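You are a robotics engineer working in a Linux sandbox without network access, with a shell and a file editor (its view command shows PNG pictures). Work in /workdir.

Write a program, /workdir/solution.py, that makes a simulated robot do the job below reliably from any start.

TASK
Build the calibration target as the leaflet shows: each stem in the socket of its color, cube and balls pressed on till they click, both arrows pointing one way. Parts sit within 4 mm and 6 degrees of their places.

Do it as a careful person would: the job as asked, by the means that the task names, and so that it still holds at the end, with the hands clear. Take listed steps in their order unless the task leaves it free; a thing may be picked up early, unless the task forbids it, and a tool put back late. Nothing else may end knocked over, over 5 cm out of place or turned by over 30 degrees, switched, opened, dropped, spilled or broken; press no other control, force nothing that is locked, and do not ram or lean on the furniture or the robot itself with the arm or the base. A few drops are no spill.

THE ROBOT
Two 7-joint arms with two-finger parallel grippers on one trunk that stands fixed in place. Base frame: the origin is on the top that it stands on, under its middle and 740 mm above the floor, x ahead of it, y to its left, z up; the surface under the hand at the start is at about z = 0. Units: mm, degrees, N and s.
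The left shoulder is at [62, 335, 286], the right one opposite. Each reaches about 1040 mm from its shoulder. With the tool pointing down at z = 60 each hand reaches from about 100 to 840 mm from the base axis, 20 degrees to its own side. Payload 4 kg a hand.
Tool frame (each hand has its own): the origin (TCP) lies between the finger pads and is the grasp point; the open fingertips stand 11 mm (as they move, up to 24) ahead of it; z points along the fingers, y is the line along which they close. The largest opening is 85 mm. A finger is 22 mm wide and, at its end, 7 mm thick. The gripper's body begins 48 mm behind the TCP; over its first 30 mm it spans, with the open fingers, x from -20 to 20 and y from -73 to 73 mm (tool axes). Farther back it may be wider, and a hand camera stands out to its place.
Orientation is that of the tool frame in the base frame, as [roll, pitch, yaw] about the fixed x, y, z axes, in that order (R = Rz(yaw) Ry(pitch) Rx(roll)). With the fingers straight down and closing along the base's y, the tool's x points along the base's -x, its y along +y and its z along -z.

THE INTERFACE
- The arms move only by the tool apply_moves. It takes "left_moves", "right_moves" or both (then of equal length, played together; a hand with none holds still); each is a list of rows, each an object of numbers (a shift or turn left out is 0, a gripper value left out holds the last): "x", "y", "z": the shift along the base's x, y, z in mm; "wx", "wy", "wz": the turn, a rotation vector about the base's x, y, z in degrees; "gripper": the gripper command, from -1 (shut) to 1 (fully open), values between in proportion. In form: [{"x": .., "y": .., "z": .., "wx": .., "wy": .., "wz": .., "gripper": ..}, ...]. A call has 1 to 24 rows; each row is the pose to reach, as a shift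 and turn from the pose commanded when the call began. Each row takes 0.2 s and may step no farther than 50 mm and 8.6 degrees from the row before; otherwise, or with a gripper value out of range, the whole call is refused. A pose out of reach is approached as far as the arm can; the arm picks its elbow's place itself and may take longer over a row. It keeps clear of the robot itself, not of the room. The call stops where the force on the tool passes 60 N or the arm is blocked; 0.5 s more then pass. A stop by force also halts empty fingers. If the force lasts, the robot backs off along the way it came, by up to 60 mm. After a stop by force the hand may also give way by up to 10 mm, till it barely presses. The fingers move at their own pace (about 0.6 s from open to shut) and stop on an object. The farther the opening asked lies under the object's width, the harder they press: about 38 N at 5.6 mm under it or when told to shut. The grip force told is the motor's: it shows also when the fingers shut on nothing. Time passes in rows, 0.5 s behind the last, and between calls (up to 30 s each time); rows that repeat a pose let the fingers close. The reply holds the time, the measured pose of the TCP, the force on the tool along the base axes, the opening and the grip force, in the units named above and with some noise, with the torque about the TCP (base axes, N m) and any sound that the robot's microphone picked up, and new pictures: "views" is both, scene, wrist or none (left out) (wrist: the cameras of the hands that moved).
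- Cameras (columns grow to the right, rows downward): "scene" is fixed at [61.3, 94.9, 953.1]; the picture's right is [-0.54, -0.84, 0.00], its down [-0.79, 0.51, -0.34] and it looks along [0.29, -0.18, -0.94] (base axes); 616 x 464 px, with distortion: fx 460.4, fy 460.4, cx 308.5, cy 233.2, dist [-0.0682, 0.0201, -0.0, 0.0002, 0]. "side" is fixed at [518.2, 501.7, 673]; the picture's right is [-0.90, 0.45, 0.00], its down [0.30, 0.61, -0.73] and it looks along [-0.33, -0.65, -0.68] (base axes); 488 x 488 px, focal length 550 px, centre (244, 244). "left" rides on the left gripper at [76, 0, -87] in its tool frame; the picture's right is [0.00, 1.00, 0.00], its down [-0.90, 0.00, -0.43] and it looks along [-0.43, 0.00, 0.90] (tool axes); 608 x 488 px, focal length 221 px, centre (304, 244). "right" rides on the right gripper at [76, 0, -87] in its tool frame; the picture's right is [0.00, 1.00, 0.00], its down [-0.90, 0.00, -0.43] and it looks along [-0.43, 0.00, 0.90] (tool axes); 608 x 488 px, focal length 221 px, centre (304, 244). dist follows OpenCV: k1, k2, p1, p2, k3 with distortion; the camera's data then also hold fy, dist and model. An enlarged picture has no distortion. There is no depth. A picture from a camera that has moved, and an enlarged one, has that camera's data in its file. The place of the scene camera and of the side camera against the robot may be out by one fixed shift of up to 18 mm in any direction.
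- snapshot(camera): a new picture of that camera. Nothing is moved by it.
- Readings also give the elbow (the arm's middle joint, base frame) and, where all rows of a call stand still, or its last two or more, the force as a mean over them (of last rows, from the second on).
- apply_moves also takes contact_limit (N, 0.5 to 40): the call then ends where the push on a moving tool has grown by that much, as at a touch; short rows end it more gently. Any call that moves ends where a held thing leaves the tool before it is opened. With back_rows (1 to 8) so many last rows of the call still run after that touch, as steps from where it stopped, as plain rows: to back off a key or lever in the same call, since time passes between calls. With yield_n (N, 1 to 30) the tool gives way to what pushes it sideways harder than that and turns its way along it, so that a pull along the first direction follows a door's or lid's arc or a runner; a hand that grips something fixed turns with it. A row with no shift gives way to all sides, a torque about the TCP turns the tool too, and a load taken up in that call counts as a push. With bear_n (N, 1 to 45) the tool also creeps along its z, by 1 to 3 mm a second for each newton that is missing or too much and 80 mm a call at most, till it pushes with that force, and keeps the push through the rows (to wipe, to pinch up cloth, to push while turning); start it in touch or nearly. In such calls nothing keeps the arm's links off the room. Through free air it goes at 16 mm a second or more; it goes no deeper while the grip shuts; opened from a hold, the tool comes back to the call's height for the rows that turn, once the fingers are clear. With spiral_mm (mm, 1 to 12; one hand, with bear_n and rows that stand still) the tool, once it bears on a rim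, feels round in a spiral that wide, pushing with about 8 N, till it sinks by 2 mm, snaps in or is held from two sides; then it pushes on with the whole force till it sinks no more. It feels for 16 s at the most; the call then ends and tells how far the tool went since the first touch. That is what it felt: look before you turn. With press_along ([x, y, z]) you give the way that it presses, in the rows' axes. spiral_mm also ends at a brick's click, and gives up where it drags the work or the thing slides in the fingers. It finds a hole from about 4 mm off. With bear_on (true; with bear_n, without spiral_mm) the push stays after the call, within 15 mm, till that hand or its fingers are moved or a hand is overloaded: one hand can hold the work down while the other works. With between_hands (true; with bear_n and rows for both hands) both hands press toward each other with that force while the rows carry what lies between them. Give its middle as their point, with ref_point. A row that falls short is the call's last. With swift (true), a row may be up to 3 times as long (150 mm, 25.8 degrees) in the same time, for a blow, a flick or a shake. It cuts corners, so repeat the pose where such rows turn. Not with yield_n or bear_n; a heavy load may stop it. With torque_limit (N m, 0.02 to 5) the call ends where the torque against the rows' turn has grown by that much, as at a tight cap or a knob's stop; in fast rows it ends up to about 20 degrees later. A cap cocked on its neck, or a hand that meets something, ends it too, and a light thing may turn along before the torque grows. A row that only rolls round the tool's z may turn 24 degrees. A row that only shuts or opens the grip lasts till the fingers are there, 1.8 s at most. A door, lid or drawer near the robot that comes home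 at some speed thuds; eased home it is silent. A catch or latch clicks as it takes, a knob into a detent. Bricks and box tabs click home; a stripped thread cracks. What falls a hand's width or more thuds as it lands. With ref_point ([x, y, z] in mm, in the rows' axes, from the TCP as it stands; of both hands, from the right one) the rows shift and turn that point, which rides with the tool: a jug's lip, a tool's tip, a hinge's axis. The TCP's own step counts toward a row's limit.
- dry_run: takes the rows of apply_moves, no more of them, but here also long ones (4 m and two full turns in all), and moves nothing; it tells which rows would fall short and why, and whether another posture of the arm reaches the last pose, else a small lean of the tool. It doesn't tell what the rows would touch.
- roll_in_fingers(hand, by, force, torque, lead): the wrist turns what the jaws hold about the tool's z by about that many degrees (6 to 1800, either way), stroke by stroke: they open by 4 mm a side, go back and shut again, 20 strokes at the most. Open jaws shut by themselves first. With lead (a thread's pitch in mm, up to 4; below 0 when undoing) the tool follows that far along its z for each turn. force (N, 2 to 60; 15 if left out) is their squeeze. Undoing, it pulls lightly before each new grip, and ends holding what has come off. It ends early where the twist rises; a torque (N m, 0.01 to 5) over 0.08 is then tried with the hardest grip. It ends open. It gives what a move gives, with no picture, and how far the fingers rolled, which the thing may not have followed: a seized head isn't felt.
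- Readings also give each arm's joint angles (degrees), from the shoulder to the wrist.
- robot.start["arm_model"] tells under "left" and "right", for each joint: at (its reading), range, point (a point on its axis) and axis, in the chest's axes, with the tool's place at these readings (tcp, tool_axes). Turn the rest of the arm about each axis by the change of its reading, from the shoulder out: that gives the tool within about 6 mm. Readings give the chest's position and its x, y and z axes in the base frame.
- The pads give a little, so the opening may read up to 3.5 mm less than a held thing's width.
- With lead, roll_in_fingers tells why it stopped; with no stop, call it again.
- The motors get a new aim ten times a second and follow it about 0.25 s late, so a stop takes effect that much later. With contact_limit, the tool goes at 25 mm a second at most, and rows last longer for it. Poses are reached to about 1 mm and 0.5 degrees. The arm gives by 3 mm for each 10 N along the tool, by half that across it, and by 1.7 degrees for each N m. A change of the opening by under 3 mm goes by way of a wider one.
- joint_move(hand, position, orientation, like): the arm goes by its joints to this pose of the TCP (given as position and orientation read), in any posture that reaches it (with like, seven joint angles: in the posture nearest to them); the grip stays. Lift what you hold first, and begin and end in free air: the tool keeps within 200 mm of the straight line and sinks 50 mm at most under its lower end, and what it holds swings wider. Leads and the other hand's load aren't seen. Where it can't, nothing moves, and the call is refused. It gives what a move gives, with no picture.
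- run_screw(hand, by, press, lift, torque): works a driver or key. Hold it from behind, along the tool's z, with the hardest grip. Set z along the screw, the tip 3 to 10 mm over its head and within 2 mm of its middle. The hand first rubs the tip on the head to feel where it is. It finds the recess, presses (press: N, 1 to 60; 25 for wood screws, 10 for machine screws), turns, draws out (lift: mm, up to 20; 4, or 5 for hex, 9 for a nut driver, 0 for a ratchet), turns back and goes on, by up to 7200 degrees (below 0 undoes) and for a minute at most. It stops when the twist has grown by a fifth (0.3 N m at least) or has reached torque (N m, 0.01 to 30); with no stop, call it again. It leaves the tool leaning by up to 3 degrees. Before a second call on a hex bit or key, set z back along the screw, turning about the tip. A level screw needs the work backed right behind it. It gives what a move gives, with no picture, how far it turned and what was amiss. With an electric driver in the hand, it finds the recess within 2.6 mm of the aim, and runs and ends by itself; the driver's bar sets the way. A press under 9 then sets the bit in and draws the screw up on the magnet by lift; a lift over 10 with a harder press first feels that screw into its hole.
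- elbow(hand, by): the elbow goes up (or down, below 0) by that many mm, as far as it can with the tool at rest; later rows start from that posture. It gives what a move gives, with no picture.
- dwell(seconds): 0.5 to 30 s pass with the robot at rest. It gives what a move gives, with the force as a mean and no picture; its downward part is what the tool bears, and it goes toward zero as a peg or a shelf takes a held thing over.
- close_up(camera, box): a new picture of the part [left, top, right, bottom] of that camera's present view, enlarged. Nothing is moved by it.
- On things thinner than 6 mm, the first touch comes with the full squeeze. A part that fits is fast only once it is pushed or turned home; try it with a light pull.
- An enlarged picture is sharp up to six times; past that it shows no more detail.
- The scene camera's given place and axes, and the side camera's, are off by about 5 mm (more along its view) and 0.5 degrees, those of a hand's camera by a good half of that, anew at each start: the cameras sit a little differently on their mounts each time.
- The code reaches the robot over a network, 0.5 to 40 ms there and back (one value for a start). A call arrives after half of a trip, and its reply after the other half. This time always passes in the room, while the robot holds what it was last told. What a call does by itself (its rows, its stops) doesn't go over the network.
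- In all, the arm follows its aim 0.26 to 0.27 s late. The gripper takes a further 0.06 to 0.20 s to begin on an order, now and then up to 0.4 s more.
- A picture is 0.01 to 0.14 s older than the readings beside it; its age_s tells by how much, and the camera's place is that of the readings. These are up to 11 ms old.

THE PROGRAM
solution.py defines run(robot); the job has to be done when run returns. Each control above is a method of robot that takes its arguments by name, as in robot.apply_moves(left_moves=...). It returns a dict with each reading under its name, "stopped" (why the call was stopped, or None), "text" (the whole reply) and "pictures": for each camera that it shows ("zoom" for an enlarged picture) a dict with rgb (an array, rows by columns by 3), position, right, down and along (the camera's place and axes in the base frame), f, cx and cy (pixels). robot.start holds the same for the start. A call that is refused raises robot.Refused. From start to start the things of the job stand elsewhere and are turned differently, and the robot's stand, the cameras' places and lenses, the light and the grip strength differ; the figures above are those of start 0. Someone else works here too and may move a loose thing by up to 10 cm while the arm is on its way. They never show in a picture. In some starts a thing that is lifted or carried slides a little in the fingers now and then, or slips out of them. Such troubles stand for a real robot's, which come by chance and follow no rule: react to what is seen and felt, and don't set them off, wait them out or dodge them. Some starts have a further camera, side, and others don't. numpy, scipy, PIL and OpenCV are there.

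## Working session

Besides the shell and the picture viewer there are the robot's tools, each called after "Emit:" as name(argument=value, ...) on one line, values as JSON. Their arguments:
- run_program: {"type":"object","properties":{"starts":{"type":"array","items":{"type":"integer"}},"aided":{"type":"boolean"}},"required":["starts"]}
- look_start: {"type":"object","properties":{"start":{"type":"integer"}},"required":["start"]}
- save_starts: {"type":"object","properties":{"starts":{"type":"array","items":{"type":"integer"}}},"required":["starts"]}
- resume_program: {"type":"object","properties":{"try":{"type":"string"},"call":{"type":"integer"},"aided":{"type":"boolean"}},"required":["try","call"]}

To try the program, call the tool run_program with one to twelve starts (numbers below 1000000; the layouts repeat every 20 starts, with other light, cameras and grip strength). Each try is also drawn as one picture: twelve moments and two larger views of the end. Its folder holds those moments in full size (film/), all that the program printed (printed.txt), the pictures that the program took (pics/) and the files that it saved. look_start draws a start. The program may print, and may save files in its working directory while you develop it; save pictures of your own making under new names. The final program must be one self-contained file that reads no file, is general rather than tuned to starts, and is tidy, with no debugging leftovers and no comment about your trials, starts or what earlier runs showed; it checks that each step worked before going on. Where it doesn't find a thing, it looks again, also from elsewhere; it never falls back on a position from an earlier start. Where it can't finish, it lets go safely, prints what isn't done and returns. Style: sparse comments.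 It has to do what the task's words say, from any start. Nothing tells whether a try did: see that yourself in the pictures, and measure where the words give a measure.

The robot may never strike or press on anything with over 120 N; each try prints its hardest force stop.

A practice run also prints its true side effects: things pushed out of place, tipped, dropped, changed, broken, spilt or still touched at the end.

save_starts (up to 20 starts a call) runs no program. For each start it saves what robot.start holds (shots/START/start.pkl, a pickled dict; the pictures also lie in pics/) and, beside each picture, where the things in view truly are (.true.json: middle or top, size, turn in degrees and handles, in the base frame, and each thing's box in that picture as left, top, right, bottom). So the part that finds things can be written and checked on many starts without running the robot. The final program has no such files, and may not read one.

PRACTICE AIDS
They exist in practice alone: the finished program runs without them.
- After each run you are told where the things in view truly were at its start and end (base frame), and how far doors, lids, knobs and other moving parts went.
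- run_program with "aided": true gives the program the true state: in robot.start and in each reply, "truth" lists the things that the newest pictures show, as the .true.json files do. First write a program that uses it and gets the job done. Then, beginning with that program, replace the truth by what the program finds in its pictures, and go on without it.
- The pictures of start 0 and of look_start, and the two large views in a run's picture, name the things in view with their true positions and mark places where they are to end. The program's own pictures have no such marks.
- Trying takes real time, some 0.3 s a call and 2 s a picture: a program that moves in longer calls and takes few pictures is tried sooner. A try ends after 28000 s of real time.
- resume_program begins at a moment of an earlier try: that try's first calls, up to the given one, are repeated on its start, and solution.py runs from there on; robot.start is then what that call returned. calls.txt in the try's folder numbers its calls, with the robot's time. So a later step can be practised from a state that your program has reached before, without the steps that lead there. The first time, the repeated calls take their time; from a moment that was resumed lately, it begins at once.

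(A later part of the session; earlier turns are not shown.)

Emit:
run_program(starts=[312,313,314,315,316,317,318,319,320,321,322,323])

```text
start 312: the program ran to its end; ended at 481 s after 416 calls; force stops 0; side effects: none; picture: runs/042_start312/film.png
truly, at the start (base frame, mm): target base middle [341.0, -47.0, 23.0], turned -89.0 degrees; green stem middle [321.0, 296.0, 58.0], turned -77.0 degrees; red stem middle [332.0, 247.0, 38.0], turned -77.0 degrees; blue stem middle [343.0, 198.0, 68.0], turned -77.0 degrees; yellow stem middle [355.0, 150.0, 48.0], turned -77.0 degrees; marker ball middle [265.0, -297.0, 16.0], turned -176.0 degrees; marker ball middle [323.0, -375.0, 16.0], turned -49.0 degrees; marker ball middle [456.0, -254.0, 16.0], turned -91.0 degrees; marker ball middle [184.0, -267.0, 16.0], turned -151.0 degrees; code cube middle [421.0, -182.0, 20.0], turned -77.0 degrees; leaflet middle [619.0, -50.0, 133.0], turned -90.0 degrees; stem holder middle [338.0, 223.0, 11.0], turned -77.0 degrees; pen pot middle [605.0, 350.0, 49.0], turned -90.0 degrees
truly, at the end (base frame, mm): target base middle [341.0, -47.0, 23.0], turned -89.0 degrees; green stem middle [394.0, -92.0, 68.0], turned -76.0 degrees; red stem middle [300.0, 8.0, 48.0], turned -76.0 degrees; blue stem middle [388.0, 4.0, 78.0], turned -75.0 degrees; yellow stem middle [309.0, -108.0, 58.0], turned -75.0 degrees; marker ball middle [309.0, -108.0, 108.0], turned -174.0 degrees; marker ball middle [394.0, -92.0, 128.0], turned -47.0 degrees; marker ball middle [388.0, 4.0, 148.0], turned -75.0 degrees; marker ball middle [300.0, 8.0, 88.0], turned -151.0 degrees; code cube middle [341.0, -47.0, 54.0], turned -89.0 degrees; pen pot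 middle [605.0, 350.0, 49.0], turned -90.0 degrees; stem holder middle [337.0, 223.0, 11.0], turned -77.0 degrees; notebook middle [605.0, -470.0, 7.0], turned -96.0 degrees
cube: the left arm was stopped: stopped in row 6 (left hand): the held thing left the tool; the commanded pose is now the measured one
cube: it is not where it was expected
cube: in place
blue stem: in place
green stem: in place
yellow stem: in place
red stem: in place
ball on the red stem: in place
ball on the yellow stem: in place
ball on the green stem: in place
ball on the blue stem: in place
The target is built.

start 313: the program ran to its end; ended at 563 s after 453 calls; force stops 0; side effects: none; picture: runs/042_start313/film.png
truly, at the start (base frame, mm): target base middle [227.0, -79.0, 23.0], turned -100.0 degrees; green stem middle [232.0, 229.0, 58.0], turned -101.0 degrees; red stem middle [222.0, 180.0, 38.0], turned -101.0 degrees; blue stem middle [212.0, 131.0, 68.0], turned -101.0 degrees; yellow stem middle [203.0, 82.0, 48.0], turned -101.0 degrees; marker ball middle [206.0, -248.0, 16.0], turned -59.0 degrees; marker ball middle [352.0, -501.0, 16.0], turned -31.0 degrees; marker ball middle [360.0, -389.0, 16.0], turned -11.0 degrees; marker ball middle [311.0, -267.0, 16.0], turned 29.0 degrees; code cube middle [175.0, -372.0, 20.0], turned 47.0 degrees; leaflet middle [510.0, -118.0, 133.0], turned -90.0 degrees; notebook middle [505.0, -520.0, 7.0], turned -96.0 degrees; stem holder middle [217.0, 156.0, 11.0], turned -101.0 degrees; pen pot middle [505.0, 300.0, 49.0], turned -90.0 degrees
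truly, at the end (base frame, mm): target base middle [227.0, -79.0, 23.0], turned -100.0 degrees; green stem middle [270.0, -134.0, 68.0], turned -96.0 degrees; red stem middle [197.0, -18.0, 48.0], turned -96.0 degrees; blue stem middle [282.0, -38.0, 78.0], turned -91.0 degrees; yellow stem middle [183.0, -133.0, 58.0], turned -96.0 degrees; marker ball middle [197.0, -18.0, 88.0], turned -8.0 degrees; marker ball middle [282.0, -38.0, 148.0], turned 4.0 degrees; marker ball middle [270.0, -134.0, 128.0], turned -6.0 degrees; marker ball middle [183.0, -133.0, 108.0], turned 35.0 degrees; code cube middle [227.0, -79.0, 54.0], turned -100.0 degrees; pen pot middle [505.0, 300.0, 49.0], turned -90.0 degrees; leaflet middle [510.0, -118.0, 133.0], turned -90.0 degrees; notebook middle [505.0, -520.0, 7.0], turned -96.0 degrees
cube: the left arm was stopped: stopped in row 20 (left hand): the held thing left the tool; the commanded pose is now the measured one
cube: it is not where it was expected
cube: it is not seen standing where it was expected
cube: in place
blue stem: in place
green stem: in place
yellow stem: in place
red stem: in place
ball on the red stem: it is not where it was
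ball on the red stem: in place
ball on the yellow stem: in place
ball on the green stem: in place
ball on the blue stem: in place
The target is built.

start 314: the program ran to its end; ended at 1168 s after 904 calls; force stops 0; side effects: none; picture: runs/042_start314/film.png
truly, at the start (base frame, mm): target base middle [370.0, -146.0, 23.0], turned -90.0 degrees; green stem middle [301.0, 241.0, 58.0], turned -101.0 degrees; red stem middle [291.0, 192.0, 38.0], turned -101.0 degrees; blue stem middle [282.0, 143.0, 68.0], turned -101.0 degrees; yellow stem middle [272.0, 94.0, 48.0], turned -101.0 degrees; marker ball middle [190.0, -154.0, 16.0], turned -113.0 degrees; marker ball middle [401.0, -341.0, 16.0], turned 26.0 degrees; marker ball middle [389.0, 63.0, 16.0], turned 104.0 degrees; marker ball middle [232.0, -279.0, 16.0], turned -109.0 degrees; code cube middle [377.0, -282.0, 20.0], turned -71.0 degrees; leaflet middle [580.0, -47.0, 133.0], turned -89.0 degrees; pen pot middle [605.0, 300.0, 49.0], turned -90.0 degrees; stem holder middle [286.0, 168.0, 11.0], turned -101.0 degrees
truly, at the end (base frame, mm): target base middle [370.0, -146.0, 23.0], turned -90.0 degrees; green stem middle [423.0, -192.0, 68.0], turned 64.0 degrees; red stem middle [322.0, -89.0, 38.0], turned -171.0 degrees; blue stem middle [419.0, -96.0, 78.0], turned -71.0 degrees; yellow stem middle [337.0, -206.0, 58.0], turned -101.0 degrees; marker ball middle [190.0, -154.0, 16.0], turned -113.0 degrees; marker ball middle [401.0, -341.0, 16.0], turned 26.0 degrees; marker ball middle [389.0, 63.0, 16.0], turned 104.0 degrees; marker ball middle [232.0, -279.0, 16.0], turned -109.0 degrees; code cube middle [370.0, -146.0, 54.0], turned -90.0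 degrees; pen pot middle [605.0, 300.0, 49.0], turned -90.0 degrees; notebook middle [605.0, -520.0, 7.0], turned -96.0 degrees; stem holder middle [286.0, 168.0, 11.0], turned -101.0 degrees
cube: the right arm was stopped: stopped in row 6 (right hand): the held thing left the tool; the commanded pose is now the measured one
cube: it is not where it was expected
cube: it is not seen standing where it was expected
cube: in place
blue stem: in place
green stem: in place
yellow stem: in place
red stem: it slipped out of the fingers
red stem: it is not where it was expected
red stem: it is not seen standing where it was expected
red stem: it is not where it was expected
red stem: it is not where it was expected
red stem: it is not seen standing where it was expected
red stem: it is not where it was expected
red stem: it is not where it was expected
red stem: it is not seen standing where it was expected
red stem: it is not where it was expected
red stem: it is not seen standing where it was expected
red stem: it is not where it was expected
red stem: it is not seen standing where it was expected
red stem: it is not where it was expected
red stem: it is not where it was expected
red stem: it is not seen standing where it was expected
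red stem: it is not where it was expected
red stem: it is not where it was expected
red stem: it is not seen standing where it was expected
red stem: it is not where it was expected
red stem: it is not seen standing where it was expected
red stem: it is not where it was expected
red stem: it is not seen standing where it was expected
red stem: it is not where it was expected
red stem: it is not where it was expected
red stem: it is not seen standing where it was expected
red stem: it is not where it was expected
red stem: it is not seen standing where it was expected
red stem: it is not where it was expected
red stem: it is not seen standing where it was expected
Not done: red stem, ball on the red stem, ball on the yellow stem, ball on the green stem, ball on the blue stem

start 315: the program ran to its end; ended at 670 s after 552 calls; force stops 0; side effects: none; picture: runs/042_start315/film.png
truly, at the start (base frame, mm): target base middle [329.0, 75.0, 23.0], turned 87.0 degrees; green stem middle [377.0, 435.0, 58.0], turned -130.0 degrees; red stem middle [345.0, 397.0, 38.0], turned -130.0 degrees; blue stem middle [313.0, 358.0, 68.0], turned -130.0 degrees; yellow stem middle [281.0, 320.0, 48.0], turned -130.0 degrees; marker ball middle [403.0, -112.0, 16.0], turned -24.0 degrees; marker ball middle [276.0, -161.0, 16.0], turned -44.0 degrees; marker ball middle [185.0, 173.0, 16.0], turned 53.0 degrees; marker ball middle [269.0, -70.0, 16.0], turned -22.0 degrees; code cube middle [143.0, 38.0, 20.0], turned 115.0 degrees; pen pot middle [555.0, 500.0, 49.0], turned -90.0 degrees; leaflet middle [556.0, 44.0, 133.0], turned -87.0 degrees; stem holder middle [329.0, 377.0, 11.0], turned -130.0 degrees; notebook middle [555.0, -320.0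, 7.0], turned -96.0 degrees
truly, at the end (base frame, mm): target base middle [329.0, 75.0, 23.0], turned 87.0 degrees; green stem middle [279.0, 124.0, 68.0], turned 175.0 degrees; red stem middle [366.0, 17.0, 48.0], turned 140.0 degrees; blue stem middle [279.0, 27.0, 78.0], turned -133.0 degrees; yellow stem middle [366.0, 133.0, 58.0], turned 153.0 degrees; marker ball middle [366.0, 17.0, 88.0], turned 19.0 degrees; marker ball middle [279.0, 124.0, 128.0], turned -152.0 degrees; marker ball middle [279.0, 27.0, 148.0], turned 44.0 degrees; marker ball middle [366.0, 133.0, 108.0], turned -10.0 degrees; code cube middle [329.0, 75.0, 54.0], turned 87.0 degrees; stem holder middle [328.0, 377.0, 11.0], turned -130.0 degrees; pen pot middle [555.0, 500.0, 49.0], turned -90.0 degrees; notebook middle [555.0, -320.0, 7.0], turned -96.0 degrees; parts bin middle [555.0, -620.0, 63.0], turned -88.0 degrees
cube: in place
blue stem: in place
green stem: it slipped out of the fingers
green stem: it is not where it was expected
green stem: it is not seen standing where it was expected
green stem: in place
yellow stem: in place
red stem: in place
ball on the red stem: it is not seen standing where it was expected
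ball on the red stem: it is not where it was expected
ball on the red stem: in place
ball on the yellow stem: in place
ball on the green stem: the right arm was stopped: stopped in row 9 (right hand): the held thing left the tool; the commanded pose is now the measured one
ball on the green stem: it is not where it was expected
ball on the green stem: it is not seen standing where it was expected
ball on the green stem: in place
ball on the blue stem: in place
The target is built.

start 316: the program ran to its end; ended at 1089 s after 768 calls; force stops 0; side effects: none; picture: runs/042_start316/film.png
truly, at the start (base frame, mm): target base middle [249.0, -58.0, 23.0], turned -25.0 degrees; green stem middle [328.0, 277.0, 58.0], turned -111.0 degrees; red stem middle [310.0, 231.0, 38.0], turned -111.0 degrees; blue stem middle [292.0, 184.0, 68.0], turned -111.0 degrees; yellow stem middle [274.0, 137.0, 48.0], turned -111.0 degrees; marker ball middle [340.0, -277.0, 16.0], turned 69.0 degrees; marker ball middle [134.0, -228.0, 16.0], turned 7.0 degrees; marker ball middle [299.0, -384.0, 16.0], turned -6.0 degrees; marker ball middle [306.0, -476.0, 16.0], turned 89.0 degrees; code cube middle [451.0, -341.0, 20.0], turned -167.0 degrees; leaflet middle [512.0, -5.0, 133.0], turned -89.0 degrees; stem holder middle [301.0, 207.0, 11.0], turned -111.0 degrees; pen pot middle [555.0, 350.0, 49.0], turned -90.0 degrees; notebook middle [555.0, -470.0, 7.0], turned -96.0 degrees
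truly, at the end (base frame, mm): target base middle [249.0, -58.0, 23.0], turned -25.0 degrees; green stem middle [312.0, -30.0, 68.0], turned -106.0 degrees; red stem middle [182.0, -71.0, 48.0], turned -60.0 degrees; blue stem middle [223.0, 6.0, 78.0], turned -107.0 degrees; yellow stem middle [289.0, -114.0, 58.0], turned -105.0 degrees; marker ball middle [223.0, 6.0, 148.0], turned 73.0 degrees; marker ball middle [289.0, -114.0, 108.0], turned -4.0 degrees; marker ball middle [182.0, -71.0, 88.0], turned -2.0 degrees; marker ball middle [312.0, -30.0, 128.0], turned 94.0 degrees; code cube middle [249.0, -58.0, 54.0], turned -25.0 degrees; pen pot middle [555.0, 350.0, 49.0], turned -90.0 degrees; notebook middle [555.0, -470.0, 7.0], turned -96.0 degrees; stem holder middle [301.0, 208.0, 11.0], turned -111.0 degrees
cube: the right arm was stopped: stopped in row 9 (right hand): the held thing left the tool; the commanded pose is now the measured one
cube: it is not seen standing where it was expected
cube: it is not seen standing where it was expected
cube: it is not where it was expected
cube: it is not where it was expected
cube: it is not where it was expected
cube: it is not where it was expected
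cube: it is not where it was expected
cube: it is not where it was expected
cube: it is not where it was expected
cube: it is not seen standing where it was expected
cube: in place
blue stem: in place
green stem: in place
yellow stem: in place
red stem: in place
ball on the red stem: in place
ball on the yellow stem: in place
ball on the green stem: in place
ball on the blue stem: in place
The target is built.

start 317: the program ran to its end; ended at 377 s after 328 calls; force stops 0; side effects: none; picture: runs/042_start317/film.png
truly, at the start (base frame, mm): target base middle [200.0, -128.0, 23.0], turned -68.0 degrees; green stem middle [277.0, 196.0, 58.0], turned -103.0 degrees; red stem middle [266.0, 147.0, 38.0], turned -103.0 degrees; blue stem middle [255.0, 99.0, 68.0], turned -103.0 degrees; yellow stem middle [244.0, 50.0, 48.0], turned -103.0 degrees; marker ball middle [350.0, -35.0, 16.0], turned -3.0 degrees; marker ball middle [458.0, -213.0, 16.0], turned -123.0 degrees; marker ball middle [449.0, -70.0, 16.0], turned 132.0 degrees; marker ball middle [453.0, -316.0, 16.0], turned 27.0 degrees; code cube middle [421.0, -418.0, 20.0], turned 164.0 degrees; leaflet middle [602.0, 26.0, 133.0], turned -90.0 degrees; notebook middle [605.0, -470.0, 7.0], turned -96.0 degrees; stem holder middle [261.0, 123.0, 11.0], turned -103.0 degrees; pen pot middle [605.0, 350.0, 49.0], turned -90.0 degrees; parts bin middle [605.0, -770.0, 63.0], turned -88.0 degrees
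truly, at the end (base frame, mm): target base middle [200.0, -128.0, 23.0], turned -68.0 degrees; green stem middle [265.0, -152.0, 68.0], turned -96.0 degrees; red stem middle [142.0, -91.0, 48.0], turned -81.0 degrees; blue stem middle [226.0, -64.0, 78.0], turned -96.0 degrees; yellow stem middle [191.0, -197.0, 58.0], turned -95.0 degrees; marker ball middle [142.0, -91.0, 88.0], turned 4.0 degrees; marker ball middle [265.0, -152.0, 128.0], turned -116.0 degrees; marker ball middle [191.0, -197.0, 108.0], turned 139.0 degrees; marker ball middle [226.0, -64.0, 148.0], turned 34.0 degrees; code cube middle [200.0, -128.0, 54.0], turned -68.0 degrees; pen pot middle [605.0, 350.0, 49.0], turned -90.0 degrees; notebook middle [605.0, -470.0, 7.0], turned -96.0 degrees
cube: in place
blue stem: in place
green stem: in place
yellow stem: in place
red stem: in place
ball on the red stem: in place
ball on the yellow stem: in place
ball on the green stem: in place
ball on the blue stem: in place
The target is built.

start 318: the program ran to its end; ended at 375 s after 344 calls; force stops 0; side effects: none; picture: runs/042_start318/film.png
truly, at the start (base frame, mm): target base middle [261.0, -98.0, 23.0], turned 142.0 degrees; green stem middle [297.0, 305.0, 58.0], turned -97.0 degrees; red stem middle [292.0, 255.0, 38.0], turned -97.0 degrees; blue stem middle [286.0, 205.0, 68.0], turned -97.0 degrees; yellow stem middle [280.0, 156.0, 48.0], turned -97.0 degrees; marker ball middle [364.0, 128.0, 16.0], turned 120.0 degrees; marker ball middle [417.0, -287.0, 16.0], turned -114.0 degrees; marker ball middle [489.0, -209.0, 16.0], turned 150.0 degrees; marker ball middle [337.0, -267.0, 16.0], turned 60.0 degrees; code cube middle [289.0,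 -413.0, 20.0], turned -153.0 degrees; leaflet middle [649.0, -155.0, 133.0], turned -89.0 degrees; stem holder middle [289.0, 230.0, 11.0], turned -97.0 degrees; notebook middle [655.0, -470.0, 7.0], turned -96.0 degrees
truly, at the end (base frame, mm): target base middle [261.0, -98.0, 23.0], turned 142.0 degrees; green stem middle [192.0, -110.0, 68.0], turned -90.0 degrees; red stem middle [329.0, -101.0, 48.0], turned -60.0 degrees; blue stem middle [270.0, -166.0, 78.0], turned -90.0 degrees; yellow stem middle [234.0, -34.0, 58.0], turned -89.0 degrees; marker ball middle [270.0, -166.0, 148.0], turned 96.0 degrees; marker ball middle [234.0, -34.0, 108.0], turned -107.0 degrees; marker ball middle [192.0, -110.0, 128.0], turned 141.0 degrees; marker ball middle [329.0, -101.0, 88.0], turned 85.0 degrees; code cube middle [261.0, -98.0, 54.0], turned 142.0 degrees; pen pot middle [655.0, 350.0, 49.0], turned -90.0 degrees; stem holder middle [288.0, 229.0, 11.0], turned -97.0 degrees; leaflet middle [649.0, -155.0, 133.0], turned -89.0 degrees
cube: in place
blue stem: in place
green stem: in place
yellow stem: in place
red stem: in place
ball on the red stem: in place
ball on the yellow stem: in place
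ball on the green stem: in place
ball on the blue stem: in place
The target is built.

start 319: the program ran to its end; ended at 338 s after 312 calls; force stops 0; side effects: none; picture: runs/042_start319/film.png
truly, at the start (base frame, mm): target base middle [281.0, -22.0, 23.0], turned -139.0 degrees; green stem middle [359.0, 329.0, 58.0], turned -83.0 degrees; red stem middle [364.0, 280.0, 38.0], turned -83.0 degrees; blue stem middle [370.0, 230.0, 68.0], turned -83.0 degrees; yellow stem middle [376.0, 180.0, 48.0], turned -83.0 degrees; marker ball middle [230.0, -408.0, 16.0], turned -157.0 degrees; marker ball middle [69.0, -91.0, 16.0], turned 143.0 degrees; marker ball middle [299.0, -401.0, 16.0], turned -33.0 degrees; marker ball middle [344.0, -347.0, 16.0], turned 83.0 degrees; code cube middle [258.0, -224.0, 20.0], turned 69.0 degrees; leaflet middle [564.0, 63.0, 133.0], turned -91.0 degrees; stem holder middle [367.0, 255.0, 11.0], turned -83.0 degrees; pen pot middle [555.0, 400.0, 49.0], turned -90.0 degrees; notebook middle [555.0, -420.0, 7.0], turned -96.0 degrees
truly, at the end (base frame, mm): target base middle [281.0, -22.0, 23.0], turned -139.0 degrees; green stem middle [280.0, -91.0, 68.0], turned -104.0 degrees; red stem middle [298.0, 45.0, 48.0], turned -161.0 degrees; blue stem middle [351.0, -25.0, 78.0], turned -118.0 degrees; yellow stem middle [213.0, -35.0, 58.0], turned -84.0 degrees; marker ball middle [280.0, -91.0, 128.0], turned -162.0 degrees; marker ball middle [351.0, -25.0, 148.0], turned 140.0 degrees; marker ball middle [213.0, -35.0, 108.0], turned -36.0 degrees; marker ball middle [298.0, 45.0, 88.0], turned 88.0 degrees; code cube middle [281.0, -22.0, 54.0], turned -140.0 degrees; pen pot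 middle [555.0, 400.0, 49.0], turned -90.0 degrees; stem holder middle [367.0, 255.0, 11.0], turned -83.0 degrees; notebook middle [555.0, -420.0, 7.0], turned -96.0 degrees
cube: in place
blue stem: in place
green stem: in place
yellow stem: in place
red stem: in place
ball on the red stem: in place
ball on the yellow stem: in place
ball on the green stem: in place
ball on the blue stem: in place
The target is built.

start 320: the program ran to its end; ended at 365 s after 316 calls; force stops 0; side effects: none; picture: runs/042_start320/film.png
truly, at the start (base frame, mm): target base middle [332.0, -90.0, 23.0], turned 33.0 degrees; green stem middle [338.0, 229.0, 58.0], turned -69.0 degrees; red stem middle [356.0, 183.0, 38.0], turned -69.0 degrees; blue stem middle [374.0, 136.0, 68.0], turned -69.0 degrees; yellow stem middle [392.0, 89.0, 48.0], turned -69.0 degrees; marker ball middle [201.0, -347.0, 16.0], turned -8.0 degrees; marker ball middle [369.0, -338.0, 16.0], turned -156.0 degrees; marker ball middle [390.0, -247.0, 16.0], turned -121.0 degrees; marker ball middle [112.0, -90.0, 16.0], turned -86.0 degrees; code cube middle [351.0, -485.0, 20.0], turned -131.0 degrees; stem holder middle [365.0, 159.0, 11.0], turned -69.0 degrees; leaflet middle [572.0, -111.0, 133.0], turned -89.0 degrees; pen pot middle [555.0, 300.0, 49.0], turned -90.0 degrees
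truly, at the end (base frame, mm): target base middle [332.0, -90.0, 23.0], turned 33.0 degrees; green stem middle [342.0, -22.0, 68.0], turned -66.0 degrees; red stem middle [308.0, -154.0, 48.0], turned -80.0 degrees; blue stem middle [264.0, -78.0, 78.0], turned -66.0 degrees; yellow stem middle [401.0, -86.0, 58.0], turned -51.0 degrees; marker ball middle [342.0, -22.0, 128.0], turned -5.0 degrees; marker ball middle [308.0, -154.0, 88.0], turned -153.0 degrees; marker ball middle [401.0, -86.0, 108.0], turned -102.0 degrees; marker ball middle [264.0, -78.0, 148.0], turned -84.0 degrees; code cube middle [332.0, -90.0, 54.0], turned 33.0 degrees; pen pot middle [555.0, 300.0, 49.0], turned -90.0 degrees; notebook middle [555.0, -520.0, 7.0], turned -96.0 degrees; leaflet middle [572.0, -111.0, 133.0], turned -89.0 degrees; stem holder middle [365.0, 159.0, 11.0], turned -69.0 degrees
cube: in place
blue stem: in place
green stem: in place
yellow stem: in place
red stem: in place
ball on the red stem: in place
ball on the yellow stem: in place
ball on the green stem: in place
ball on the blue stem: in place
The target is built.

start 321: the program ran to its end; ended at 362 s after 323 calls; force stops 0; side effects: none; picture: runs/042_start321/film.png
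truly, at the start (base frame, mm): target base middle [326.0, 16.0, 23.0], turned 1.0 degrees; green stem middle [248.0, 303.0, 58.0], turned -111.0 degrees; red stem middle [230.0, 257.0, 38.0], turned -111.0 degrees; blue stem middle [212.0, 210.0, 68.0], turned -111.0 degrees; yellow stem middle [194.0, 163.0, 48.0], turned -111.0 degrees; marker ball middle [193.0, 59.0, 16.0], turned -74.0 degrees; marker ball middle [111.0, -88.0, 16.0], turned 92.0 degrees; marker ball middle [145.0, -242.0, 16.0], turned 68.0 degrees; marker ball middle [401.0, -110.0, 16.0], turned 98.0 degrees; code cube middle [324.0, -193.0, 20.0], turned -124.0 degrees; pen pot middle [555.0, 400.0, 49.0], turned -90.0 degrees; leaflet middle [555.0, 101.0, 133.0], turned -85.0 degrees; stem holder middle [221.0, 233.0, 11.0], turned -111.0 degrees
truly, at the end (base frame, mm): target base middle [326.0, 16.0, 23.0], turned 1.0 degrees; green stem middle [371.0, 69.0, 68.0], turned -111.0 degrees; red stem middle [270.0, -24.0, 48.0], turned -109.0 degrees; blue stem middle [275.0, 64.0, 78.0], turned -110.0 degrees; yellow stem middle [386.0, -17.0, 58.0], turned -171.0 degrees; marker ball middle [386.0, -17.0, 108.0], turned -73.0 degrees; marker ball middle [275.0, 64.0, 148.0], turned 94.0 degrees; marker ball middle [270.0, -24.0, 88.0], turned 69.0 degrees; marker ball middle [371.0, 69.0, 128.0], turned 99.0 degrees; code cube middle [326.0, 16.0, 54.0], turned 1.0 degrees; pen pot middle [555.0, 400.0, 49.0], turned -90.0 degrees; notebook middle [555.0, -420.0, 7.0], turned -96.0 degrees; leaflet middle [555.0, 101.0, 133.0], turned -85.0 degrees; stem holder middle [221.0, 233.0, 11.0], turned -111.0 degrees
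cube: in place
blue stem: in place
green stem: in place
yellow stem: in place
red stem: in place
ball on the red stem: in place
ball on the yellow stem: in place
ball on the green stem: in place
ball on the blue stem: in place
The target is built.

start 322: the program ran to its end; ended at 360 s after 329 calls; force stops 0; side effects: none; picture: runs/042_start322/film.png
truly, at the start (base frame, mm): target base middle [230.0, 87.0, 23.0], turned 149.0 degrees; green stem middle [483.0, 280.0, 58.0], turned -124.0 degrees; red stem middle [455.0, 238.0, 38.0], turned -124.0 degrees; blue stem middle [428.0, 197.0, 68.0], turned -124.0 degrees; yellow stem middle [400.0, 155.0, 48.0], turned -124.0 degrees; marker ball middle [439.0, 41.0, 16.0], turned -92.0 degrees; marker ball middle [175.0, -265.0, 16.0], turned 19.0 degrees; marker ball middle [177.0, -87.0, 16.0], turned 123.0 degrees; marker ball middle [191.0, -156.0, 16.0], turned -116.0 degrees; code cube middle [137.0, -208.0, 20.0], turned -149.0 degrees; leaflet middle [493.0, -169.0, 133.0], turned -138.0 degrees; stem holder middle [442.0, 218.0, 11.0], turned -124.0 degrees
truly, at the end (base frame, mm): target base middle [230.0, 87.0, 23.0], turned 149.0 degrees; green stem middle [164.0, 67.0, 68.0], turned -125.0 degrees; red stem middle [299.0, 93.0, 48.0], turned -80.0 degrees; blue stem middle [248.0, 21.0, 78.0], turned -125.0 degrees; yellow stem middle [197.0, 148.0, 58.0], turned -125.0 degrees; marker ball middle [248.0, 21.0, 148.0], turned -94.0 degrees; marker ball middle [299.0, 93.0, 88.0], turned 17.0 degrees; marker ball middle [197.0, 148.0, 108.0], turned 121.0 degrees; marker ball middle [164.0, 67.0, 128.0], turned -117.0 degrees; code cube middle [230.0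, 87.0, 54.0], turned 149.0 degrees; leaflet middle [493.0, -169.0, 133.0], turned -138.0 degrees; stem holder middle [442.0, 218.0, 11.0], turned -124.0 degrees; notebook middle [202.0, -442.0, 7.0], turned -141.0 degrees
cube: in place
blue stem: in place
green stem: in place
yellow stem: in place
red stem: in place
ball on the red stem: in place
ball on the yellow stem: in place
ball on the green stem: in place
ball on the blue stem: in place
The target is built.

start 323: the program ran to its end; ended at 406 s after 376 calls; force stops 0; side effects: none; picture: runs/042_start323/film.png
truly, at the start (base frame, mm): target base middle [202.0, 10.0, 23.0], turned 102.0 degrees; green stem middle [200.0, 360.0, 58.0], turned -103.0 degrees; red stem middle [189.0, 311.0, 38.0], turned -103.0 degrees; blue stem middle [177.0, 263.0, 68.0], turned -103.0 degrees; yellow stem middle [165.0, 214.0, 48.0], turned -103.0 degrees; marker ball middle [136.0, -224.0, 16.0], turned 71.0 degrees; marker ball middle [357.0, -235.0, 16.0], turned -32.0 degrees; marker ball middle [348.0, -34.0, 16.0], turned -33.0 degrees; marker ball middle [359.0, -291.0, 16.0], turned -77.0 degrees; code cube middle [199.0, -237.0, 20.0], turned -141.0 degrees; leaflet middle [511.0, -6.0, 133.0], turned -91.0 degrees; pen pot middle [505.0, 400.0, 49.0], turned -90.0 degrees; notebook middle [505.0, -420.0, 7.0], turned -96.0 degrees; stem holder middle [183.0, 287.0, 11.0], turned -103.0 degrees
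truly, at the end (base frame, mm): target base middle [202.0, 10.0, 23.0], turned 102.0 degrees; green stem middle [141.0, 44.0, 68.0], turned -107.0 degrees; red stem middle [252.0, -37.0, 48.0], turned -151.0 degrees; blue stem middle [164.0, -49.0, 78.0], turned -107.0 degrees; yellow stem middle [222.0, 75.0, 58.0], turned -107.0 degrees; marker ball middle [164.0, -49.0, 148.0], turned 68.0 degrees; marker ball middle [222.0, 75.0, 108.0], turned -36.0 degrees; marker ball middle [252.0, -37.0, 88.0], turned -36.0 degrees; marker ball middle [141.0, 44.0, 128.0], turned -80.0 degrees; code cube middle [202.0, 10.0, 54.0], turned 102.0 degrees; pen pot middle [505.0, 400.0, 49.0], turned -90.0 degrees; notebook middle [505.0, -420.0, 7.0], turned -96.0 degrees; stem holder middle [182.0, 288.0, 11.0], turned -104.0 degrees
cube: in place
blue stem: in place
green stem: in place
yellow stem: in place
red stem: in place
ball on the red stem: in place
ball on the yellow stem: in place
ball on the green stem: in place
ball on the blue stem: in place
The target is built.
```

```bash
cd /workdir; cp solution.py dev/final_041.py; grep -l "left the tool\|slipped out" runs/03[0-6]*/printed.txt | wc -l; for r in 030 031 032 033 034 036; do for f in runs/${r}_*/printed.txt; do grep -H "left the tool\|slipped out" $f | cut -c1-70; done; done 2>/dev/null | head -50; ls runs/042_start314/pics/*.png | xargs -n1 basename | tr '\n' ' ' | cut -c1-1800
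```

```text
5
runs/036_start70/printed.txt:ball on the yellow stem: the left arm was
runs/036_start71/printed.txt:green stem: the left arm was stopped: sto
runs/036_start71/printed.txt:green stem: the left arm was stopped: sto
runs/036_start71/printed.txt:green stem: the right arm was stopped: st
runs/036_start71/printed.txt:ball on the green stem: the left arm was 
runs/036_start71/printed.txt:ball on the green stem: the right arm was
runs/036_start72/printed.txt:ball on the red stem: it slipped out of t
runs/036_start73/printed.txt:ball on the blue stem: the right arm was 
000_left.png 000_right.png 000_scene.png 000_side.png 007_scene.png 010_left.png 016_right.png 021_right.png 022_zoom.png 026_zoom.png 029_zoom.png 038_left.png 039_zoom.png 042_zoom.png 046_zoom.png 056_right.png 057_zoom.png 061_right.png 062_zoom.png 069_zoom.png 072_zoom.png 082_zoom.png 083_right.png 089_zoom.png 090_right.png 095_zoom.png 096_right.png 106_scene.png 109_left.png 115_right.png 125_left.png 126_zoom.png 127_zoom.png 141_zoom.png 142_right.png 146_zoom.png 147_right.png 152_zoom.png 153_right.png 161_zoom.png 163_zoom.png 168_right.png 170_zoom.png 177_zoom.png 182_right.png 183_zoom.png 193_zoom.png 195_zoom.png 199_right.png 203_zoom.png 209_zoom.png 222_left.png 223_zoom.png 234_zoom.png 236_zoom.png 241_left.png 244_zoom.png 251_zoom.png 257_left.png 258_zoom.png 264_zoom.png 266_zoom.png 271_left.png 273_zoom.png 278_zoom.png 285_left.png 286_zoom.png 294_zoom.png 296_zoom.png 310_zoom.png 311_right.png 315_zoom.png 316_right.png 321_zoom.png 322_right.png 330_scene.png 333_left.png 338_right.png 344_right.png 345_zoom.png 351_zoom.png 352_right.png 355_zoom.png 356_right.png 359_zoom.png 360_right.png 369_scene.png 372_left.png 377_right.png 383_zoom.png 384_right.png 390_zoom.png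 391_right.png 394_zoom.png 395_right.png 400_scene.png 403_left.png 408_right.png 416_left.png 417_zoom.png 418_zoom.png 428_zoom.png 429_right.png 434_zoom.png 435_right.png 441_zoom.png 442_right.png 450_scene.png 453_left.png 458_right.png 463_zoom.png 464_right.png 468_zoom.png 469_right.png 474_zoom.png 475_right.png 481_scene.png 484_left.png 489_right.png 494_right.png 495_zoom.png 501_zoom.png 502_right.png 505_zoom.png 506_right.png 510_zoom.png 511_right.png 517_scene.png 521_left.png 526_right.png 531_right.png 532_zoom.png 533_zoom.png 540_zoom.png 541_rig
```

View /workdir/runs/042_start314/film.png

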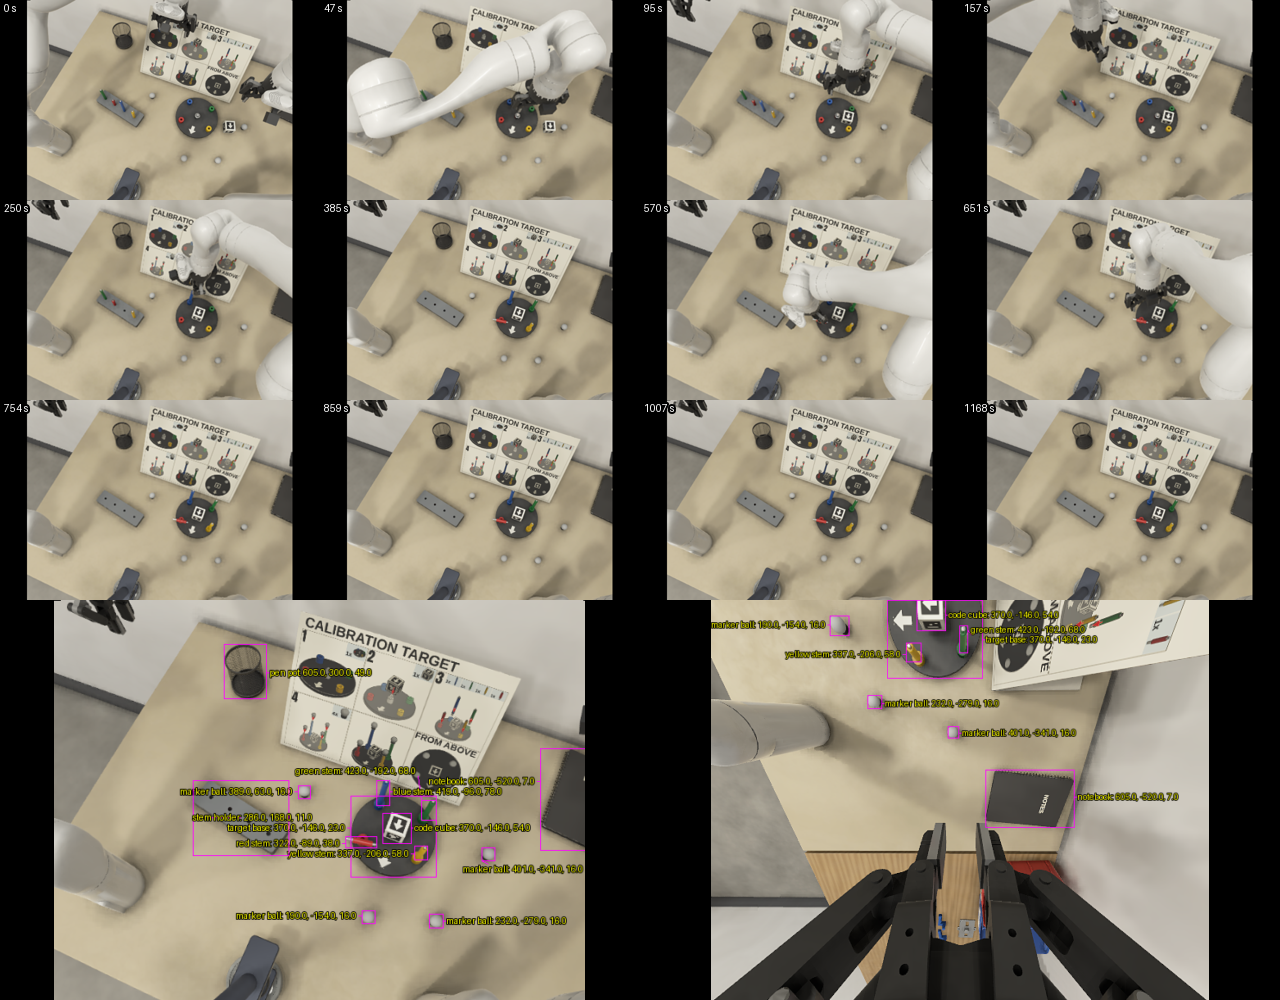

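View /workdir/runs/042_start316/film.png

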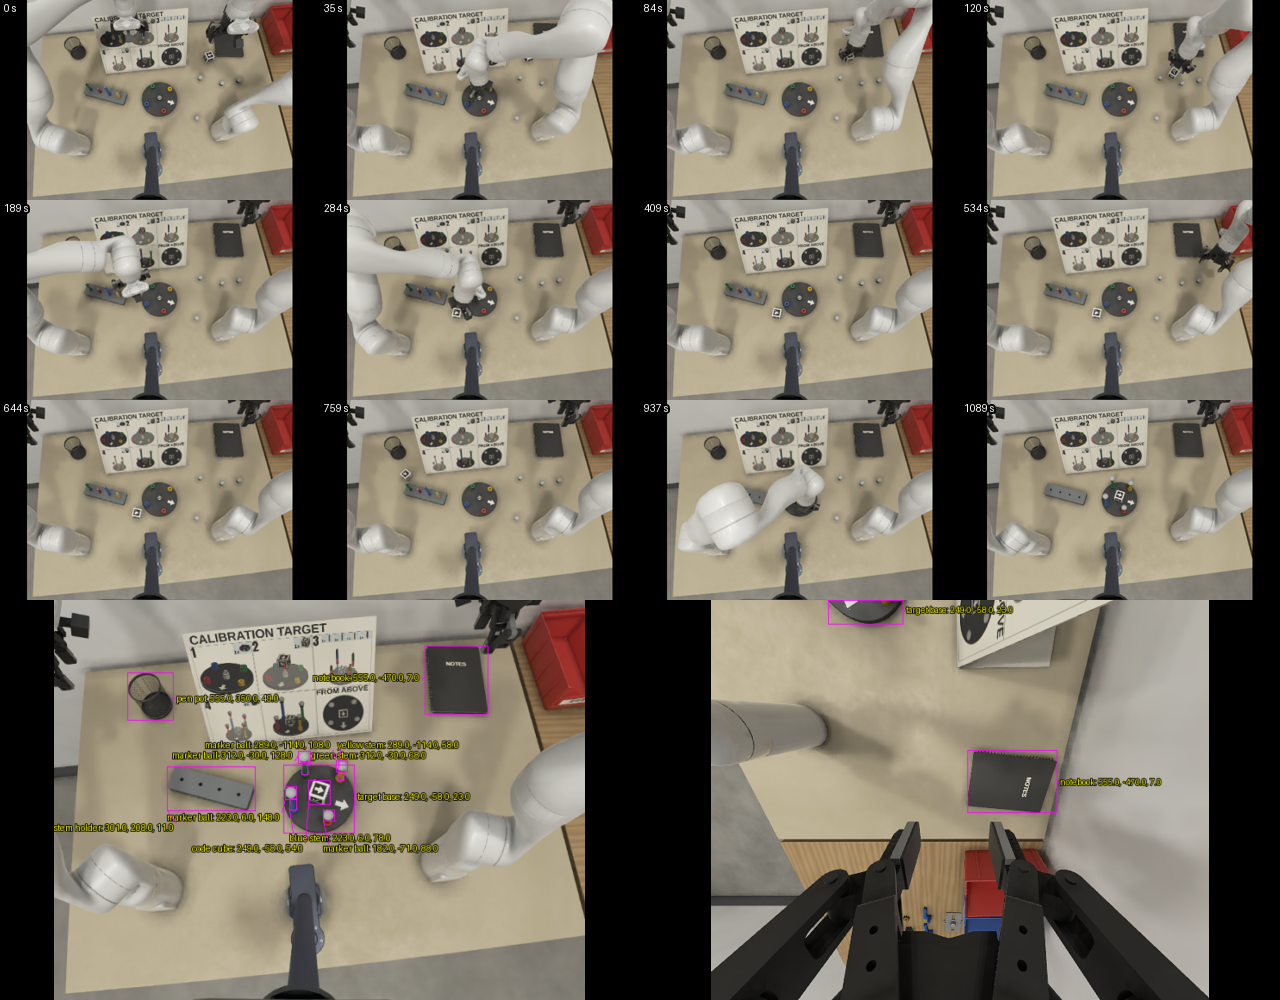

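```bash
cd /workdir; for d in runs/*; do f=$d/printed.txt; [ -f $f ] || continue; if grep -q "DROP\|drop_hook\|def dropping" $d/solution.py 2>/dev/null; then continue; fi; echo "$(basename $d) $(grep -h 'left the tool\|slipped out\|slid' $f | cut -d: -f1 | tr '\n' ',')"; done | awk '{r=substr($1,1,3); n[r]++; if(NF>1){s[r]=s[r] " | " $0}} END{for(r in n) print r, n[r], s[r]}' | sort | tail -32 | cut -c1-420; cat dev/src/85_drop.py.txt; cat dev/src/80_debug.py
```

```text
002 1 
003 1 
004 1 
005 1 
006 1 
007 1 
008 1 
009 1 
010 1 
011 4 
012 2 
013 8 
014 1 
015 1 
016 1 
017 1 
018 11 
020 10  | 020_start42 ball on the red stem,
028 12  | 028_start154 blue stem,ball on the yellow stem, | 028_start218 ball on the red stem,ball on the blue stem, | 028_start46 ball on the yellow stem,
030 1 
031 1 
032 1 
033 1 
035 1  | 035_start54 cube,
036 12  | 036_start70 green stem,ball on the yellow stem, | 036_start71 green stem,green stem,green stem,ball on the green stem,ball on the green stem, | 036_start72 ball on the red stem, | 036_start73 ball on the blue stem,
037 1 
039 1  | 039_start80 red stem,
040 1 
041 12  | 041_start310 cube, | 041_start311 blue stem,
042 12  | 042_start312 cube, | 042_start313 cube, | 042_start314 cube,red stem, | 042_start315 green stem,ball on the green stem, | 042_start316 cube,

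# ---- dev only: drop parts on purpose
_DROP = {'rng': None, 'count': None, 'done': set(), 'job': None}
_take_part = Part.take
def _take2(part, arm, frame, home):
    _take_part(part, arm, frame, home)
    if _DROP['rng'] is None: _DROP['rng'] = np.random.default_rng(int(abs(arm.pose[0, 3]) * 10 + abs(arm.pose[1, 3]) * 1000))
    rng = _DROP['rng']
    if part.name not in _DROP['done'] and rng.random() < 0.5:
        _DROP['count'] = int(rng.choice([0, 0, 1, 2, 2, 2, 3, 4])); _DROP['part'] = part
    _DROP['done'].add(part.name)
Part.take = _take2
_rows = Arm.rows
_play = Arm.play
def _play2(arm, poses, width=None, **options):
    if _DROP['count'] is not None and _DROP['part'].arm is arm and width is None:
        if _DROP['count'] == 0:
            _DROP['count'] = None
            poses = poses[:int(_DROP['rng'].integers(len(poses))) + 1]
            poses = (poses + poses[-1:] * 3)[-24:]
            rows = arm.rows(poses); key = arm.name + '_moves'
            for r in rows[key][-4:-2]: r['gripper'] = 2 * (arm.width + 8) / 85 - 1
            for r in rows[key][-2:]: r['gripper'] = -1
            arm.take(arm.robot.apply_moves(**rows)); arm.aim = arm.pose
            _log('DROP', _DROP['part'].name, _p(arm.pose), arm.width)
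            raise Trouble('(dropped on purpose)')
        _DROP['count'] -= 1
    return _play(arm, poses, width, **options)
Arm.play = _play2
def print(*a):
    _bi.print('[%.0f]' % _NOW[0], *a, file=_LOG, flush=True)
    if str(a[0]).startswith(('Not done', 'The target')): _bi.print(*a)


# ---- dev only
import builtins as _bi
np.set_printoptions(precision=1, suppress=True, linewidth=200)
_NOW = [0.0]
_LOG = open('log.txt', 'w')
def _log(*a): _bi.print('  [%.0f]' % _NOW[0], *a, file=_LOG, flush=True)
def print(*a):
    _bi.print('[%.0f]' % _NOW[0], *a, file=_LOG, flush=True)
    if not str(a[0]).endswith('in place'): _bi.print(*a)
def _p(T): return 'None' if T is None else '(%.1f %.1f %.1f y%.1f l%.1f)' % (*T[:3, 3], heading(T[:3, 0]), lean(T) if lean(T) < 112 else 180 - lean(T))
def _wrap(cls, name, after):
    f = getattr(cls, name)
    def g(*a, **k):
        r = f(*a, **k); after(r, *a, **k); return r
    setattr(cls, name, g)
def _take(r, arm, reply):
    _NOW[0] = reply['time']
    extra = [l for l in reply['text'].split('\n') if l and not l.startswith(('time', 'left_', 'right_', 'chest', 'left joints', 'right joints', 'stops so far'))]
    extra = [e[:110] if 'changed by as much' not in e else 'TOUCH' for e in extra]
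    if extra or reply['stopped']: _log(arm.name, _p(arm.pose), 'F', np.array(reply[arm.name + '_wrist_force']), 'w', arm.width, reply['stopped'] if not extra else extra)
_wrap(Arm, 'take', _take)
_wrap(Arm, 'swing_to_park', lambda r, a: _log('swing', a.name, _p(a.pose), np.round(a.readings[a.name + '_joint angles'])))
_wrap(Job, 'survey', lambda r, j, *a: _log('survey base', _p(j.base), *[p.name[:3] + '?' * int(p.doubtful) + _p(p.pose).replace('.0', '') for p in j.parts if not p.done]))
_sv = Job.survey
def _survey(j, *a):
    _ALL.clear(); return _sv(j, *a)
Job.survey = _survey
_wrap(Job, 'assign', lambda r, j, o, p: p and _log('assign', p.name, p.pose is not None and p.middle(p.pose)[:2], '?' * int(p.doubtful), 'TRUE', *[(t['centre'], t['tilt']) for t in _ALL.values() if t['name'] == ('marker ball' if isinstance(p, Ball) else 'code cube' if isinstance(p, Cube) else p.name) and (t['centre'][2] < 80 or not isinstance(p, Ball))]))
_ALL = {}
_wrap(Job, 'calibrate', lambda r, j, a: _log('calib', a.name, difference(CAMERA_MOUNT, a.mount), _p(j.base), _SUP[-1]))
_wrap(Job, 'plan', lambda r, j, p: _log('plan', p.name, r[0].name, _p(r[1]), 'height %.0f' % r[2][-1][2, 3], len(r[2]), 'goal', _p(r[3])))
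_wrap(Job, 'inspect', lambda r, j, a, p: _log('inspect', _p(p.pose), 'sup', _SUP[-6:], 'TRUE', _true(p, p.pose)))
_wrap(Job, 'fetch', lambda r, j, p: p.arm and _log('fetched', difference(p.pose, p.home), 'sup', _SUP[-3:], 'w', p.arm.width, 'TRUE', _true(p, p.home)))
_wrap(Job, 'examine', lambda r, j, p: _log('examine', _p(p.pose), 'axis %.0f' % heading(p.pose[:3, 2]), 'sup', _SUP[-3:], 'TRUE', _true(p, p.pose)))
_wrap(Job, 'check_base', lambda r, j, *a: _log('base', _p(j.base), r, 'sup', _SUP[-1:]))
_wrap(Job, 'align', lambda r, j, p, t, *a: _log('align', _p(r), 'change', difference(t, r), 'sup', _SUP[-1:]))
_wrap(Job, 'press', lambda r, j, p, t: _log('press', r, difference(t, p.arm.pose)))
_wrap(Job, 'seated', lambda r, j, a, p: _log('seated', r, _SUP[-1], difference(j.base @ p.seat, _LAST[0])))
_SUP = []
_LAST = [None]
_fit = fit
def fit(*a, **k):
    r = _fit(*a, **k); _SUP.append(round(float(r[1]), 2)); return r
_locate = locate
def locate(*a, **k):
    r = _locate(*a, **k); _LAST[0] = r[0]; return r
_TRUTH = []
def _true(part, T):
    c = apply(T, part.height / 2 * Z)
    name = 'marker ball' if isinstance(part, Ball) else 'code cube' if isinstance(part, Cube) else part.name
    t = min((t for t in _TRUTH if t['name'] == name), key=lambda t: np.linalg.norm(c - t['centre']), default=None)
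    return None if t is None else (np.array(t['centre']) - c, t['tilt'])
_mh = Job.measure_held
def _measure(j, part, view, *a):
    old = part.held.copy(); n = len(_SUP); r = _mh(j, part, view, *a); tool = part.arm.pose
    t = _true(part, tool @ old); c = part.height / 2 * Z
    _log('held moved', apply(part.held, c) - apply(old, c), difference(old, part.held)[3:], 'sup', _SUP[n:], 'TRUE', t and (t[0] @ tool[:3, :3], t[1]))
    return r
Job.measure_held = _measure
```

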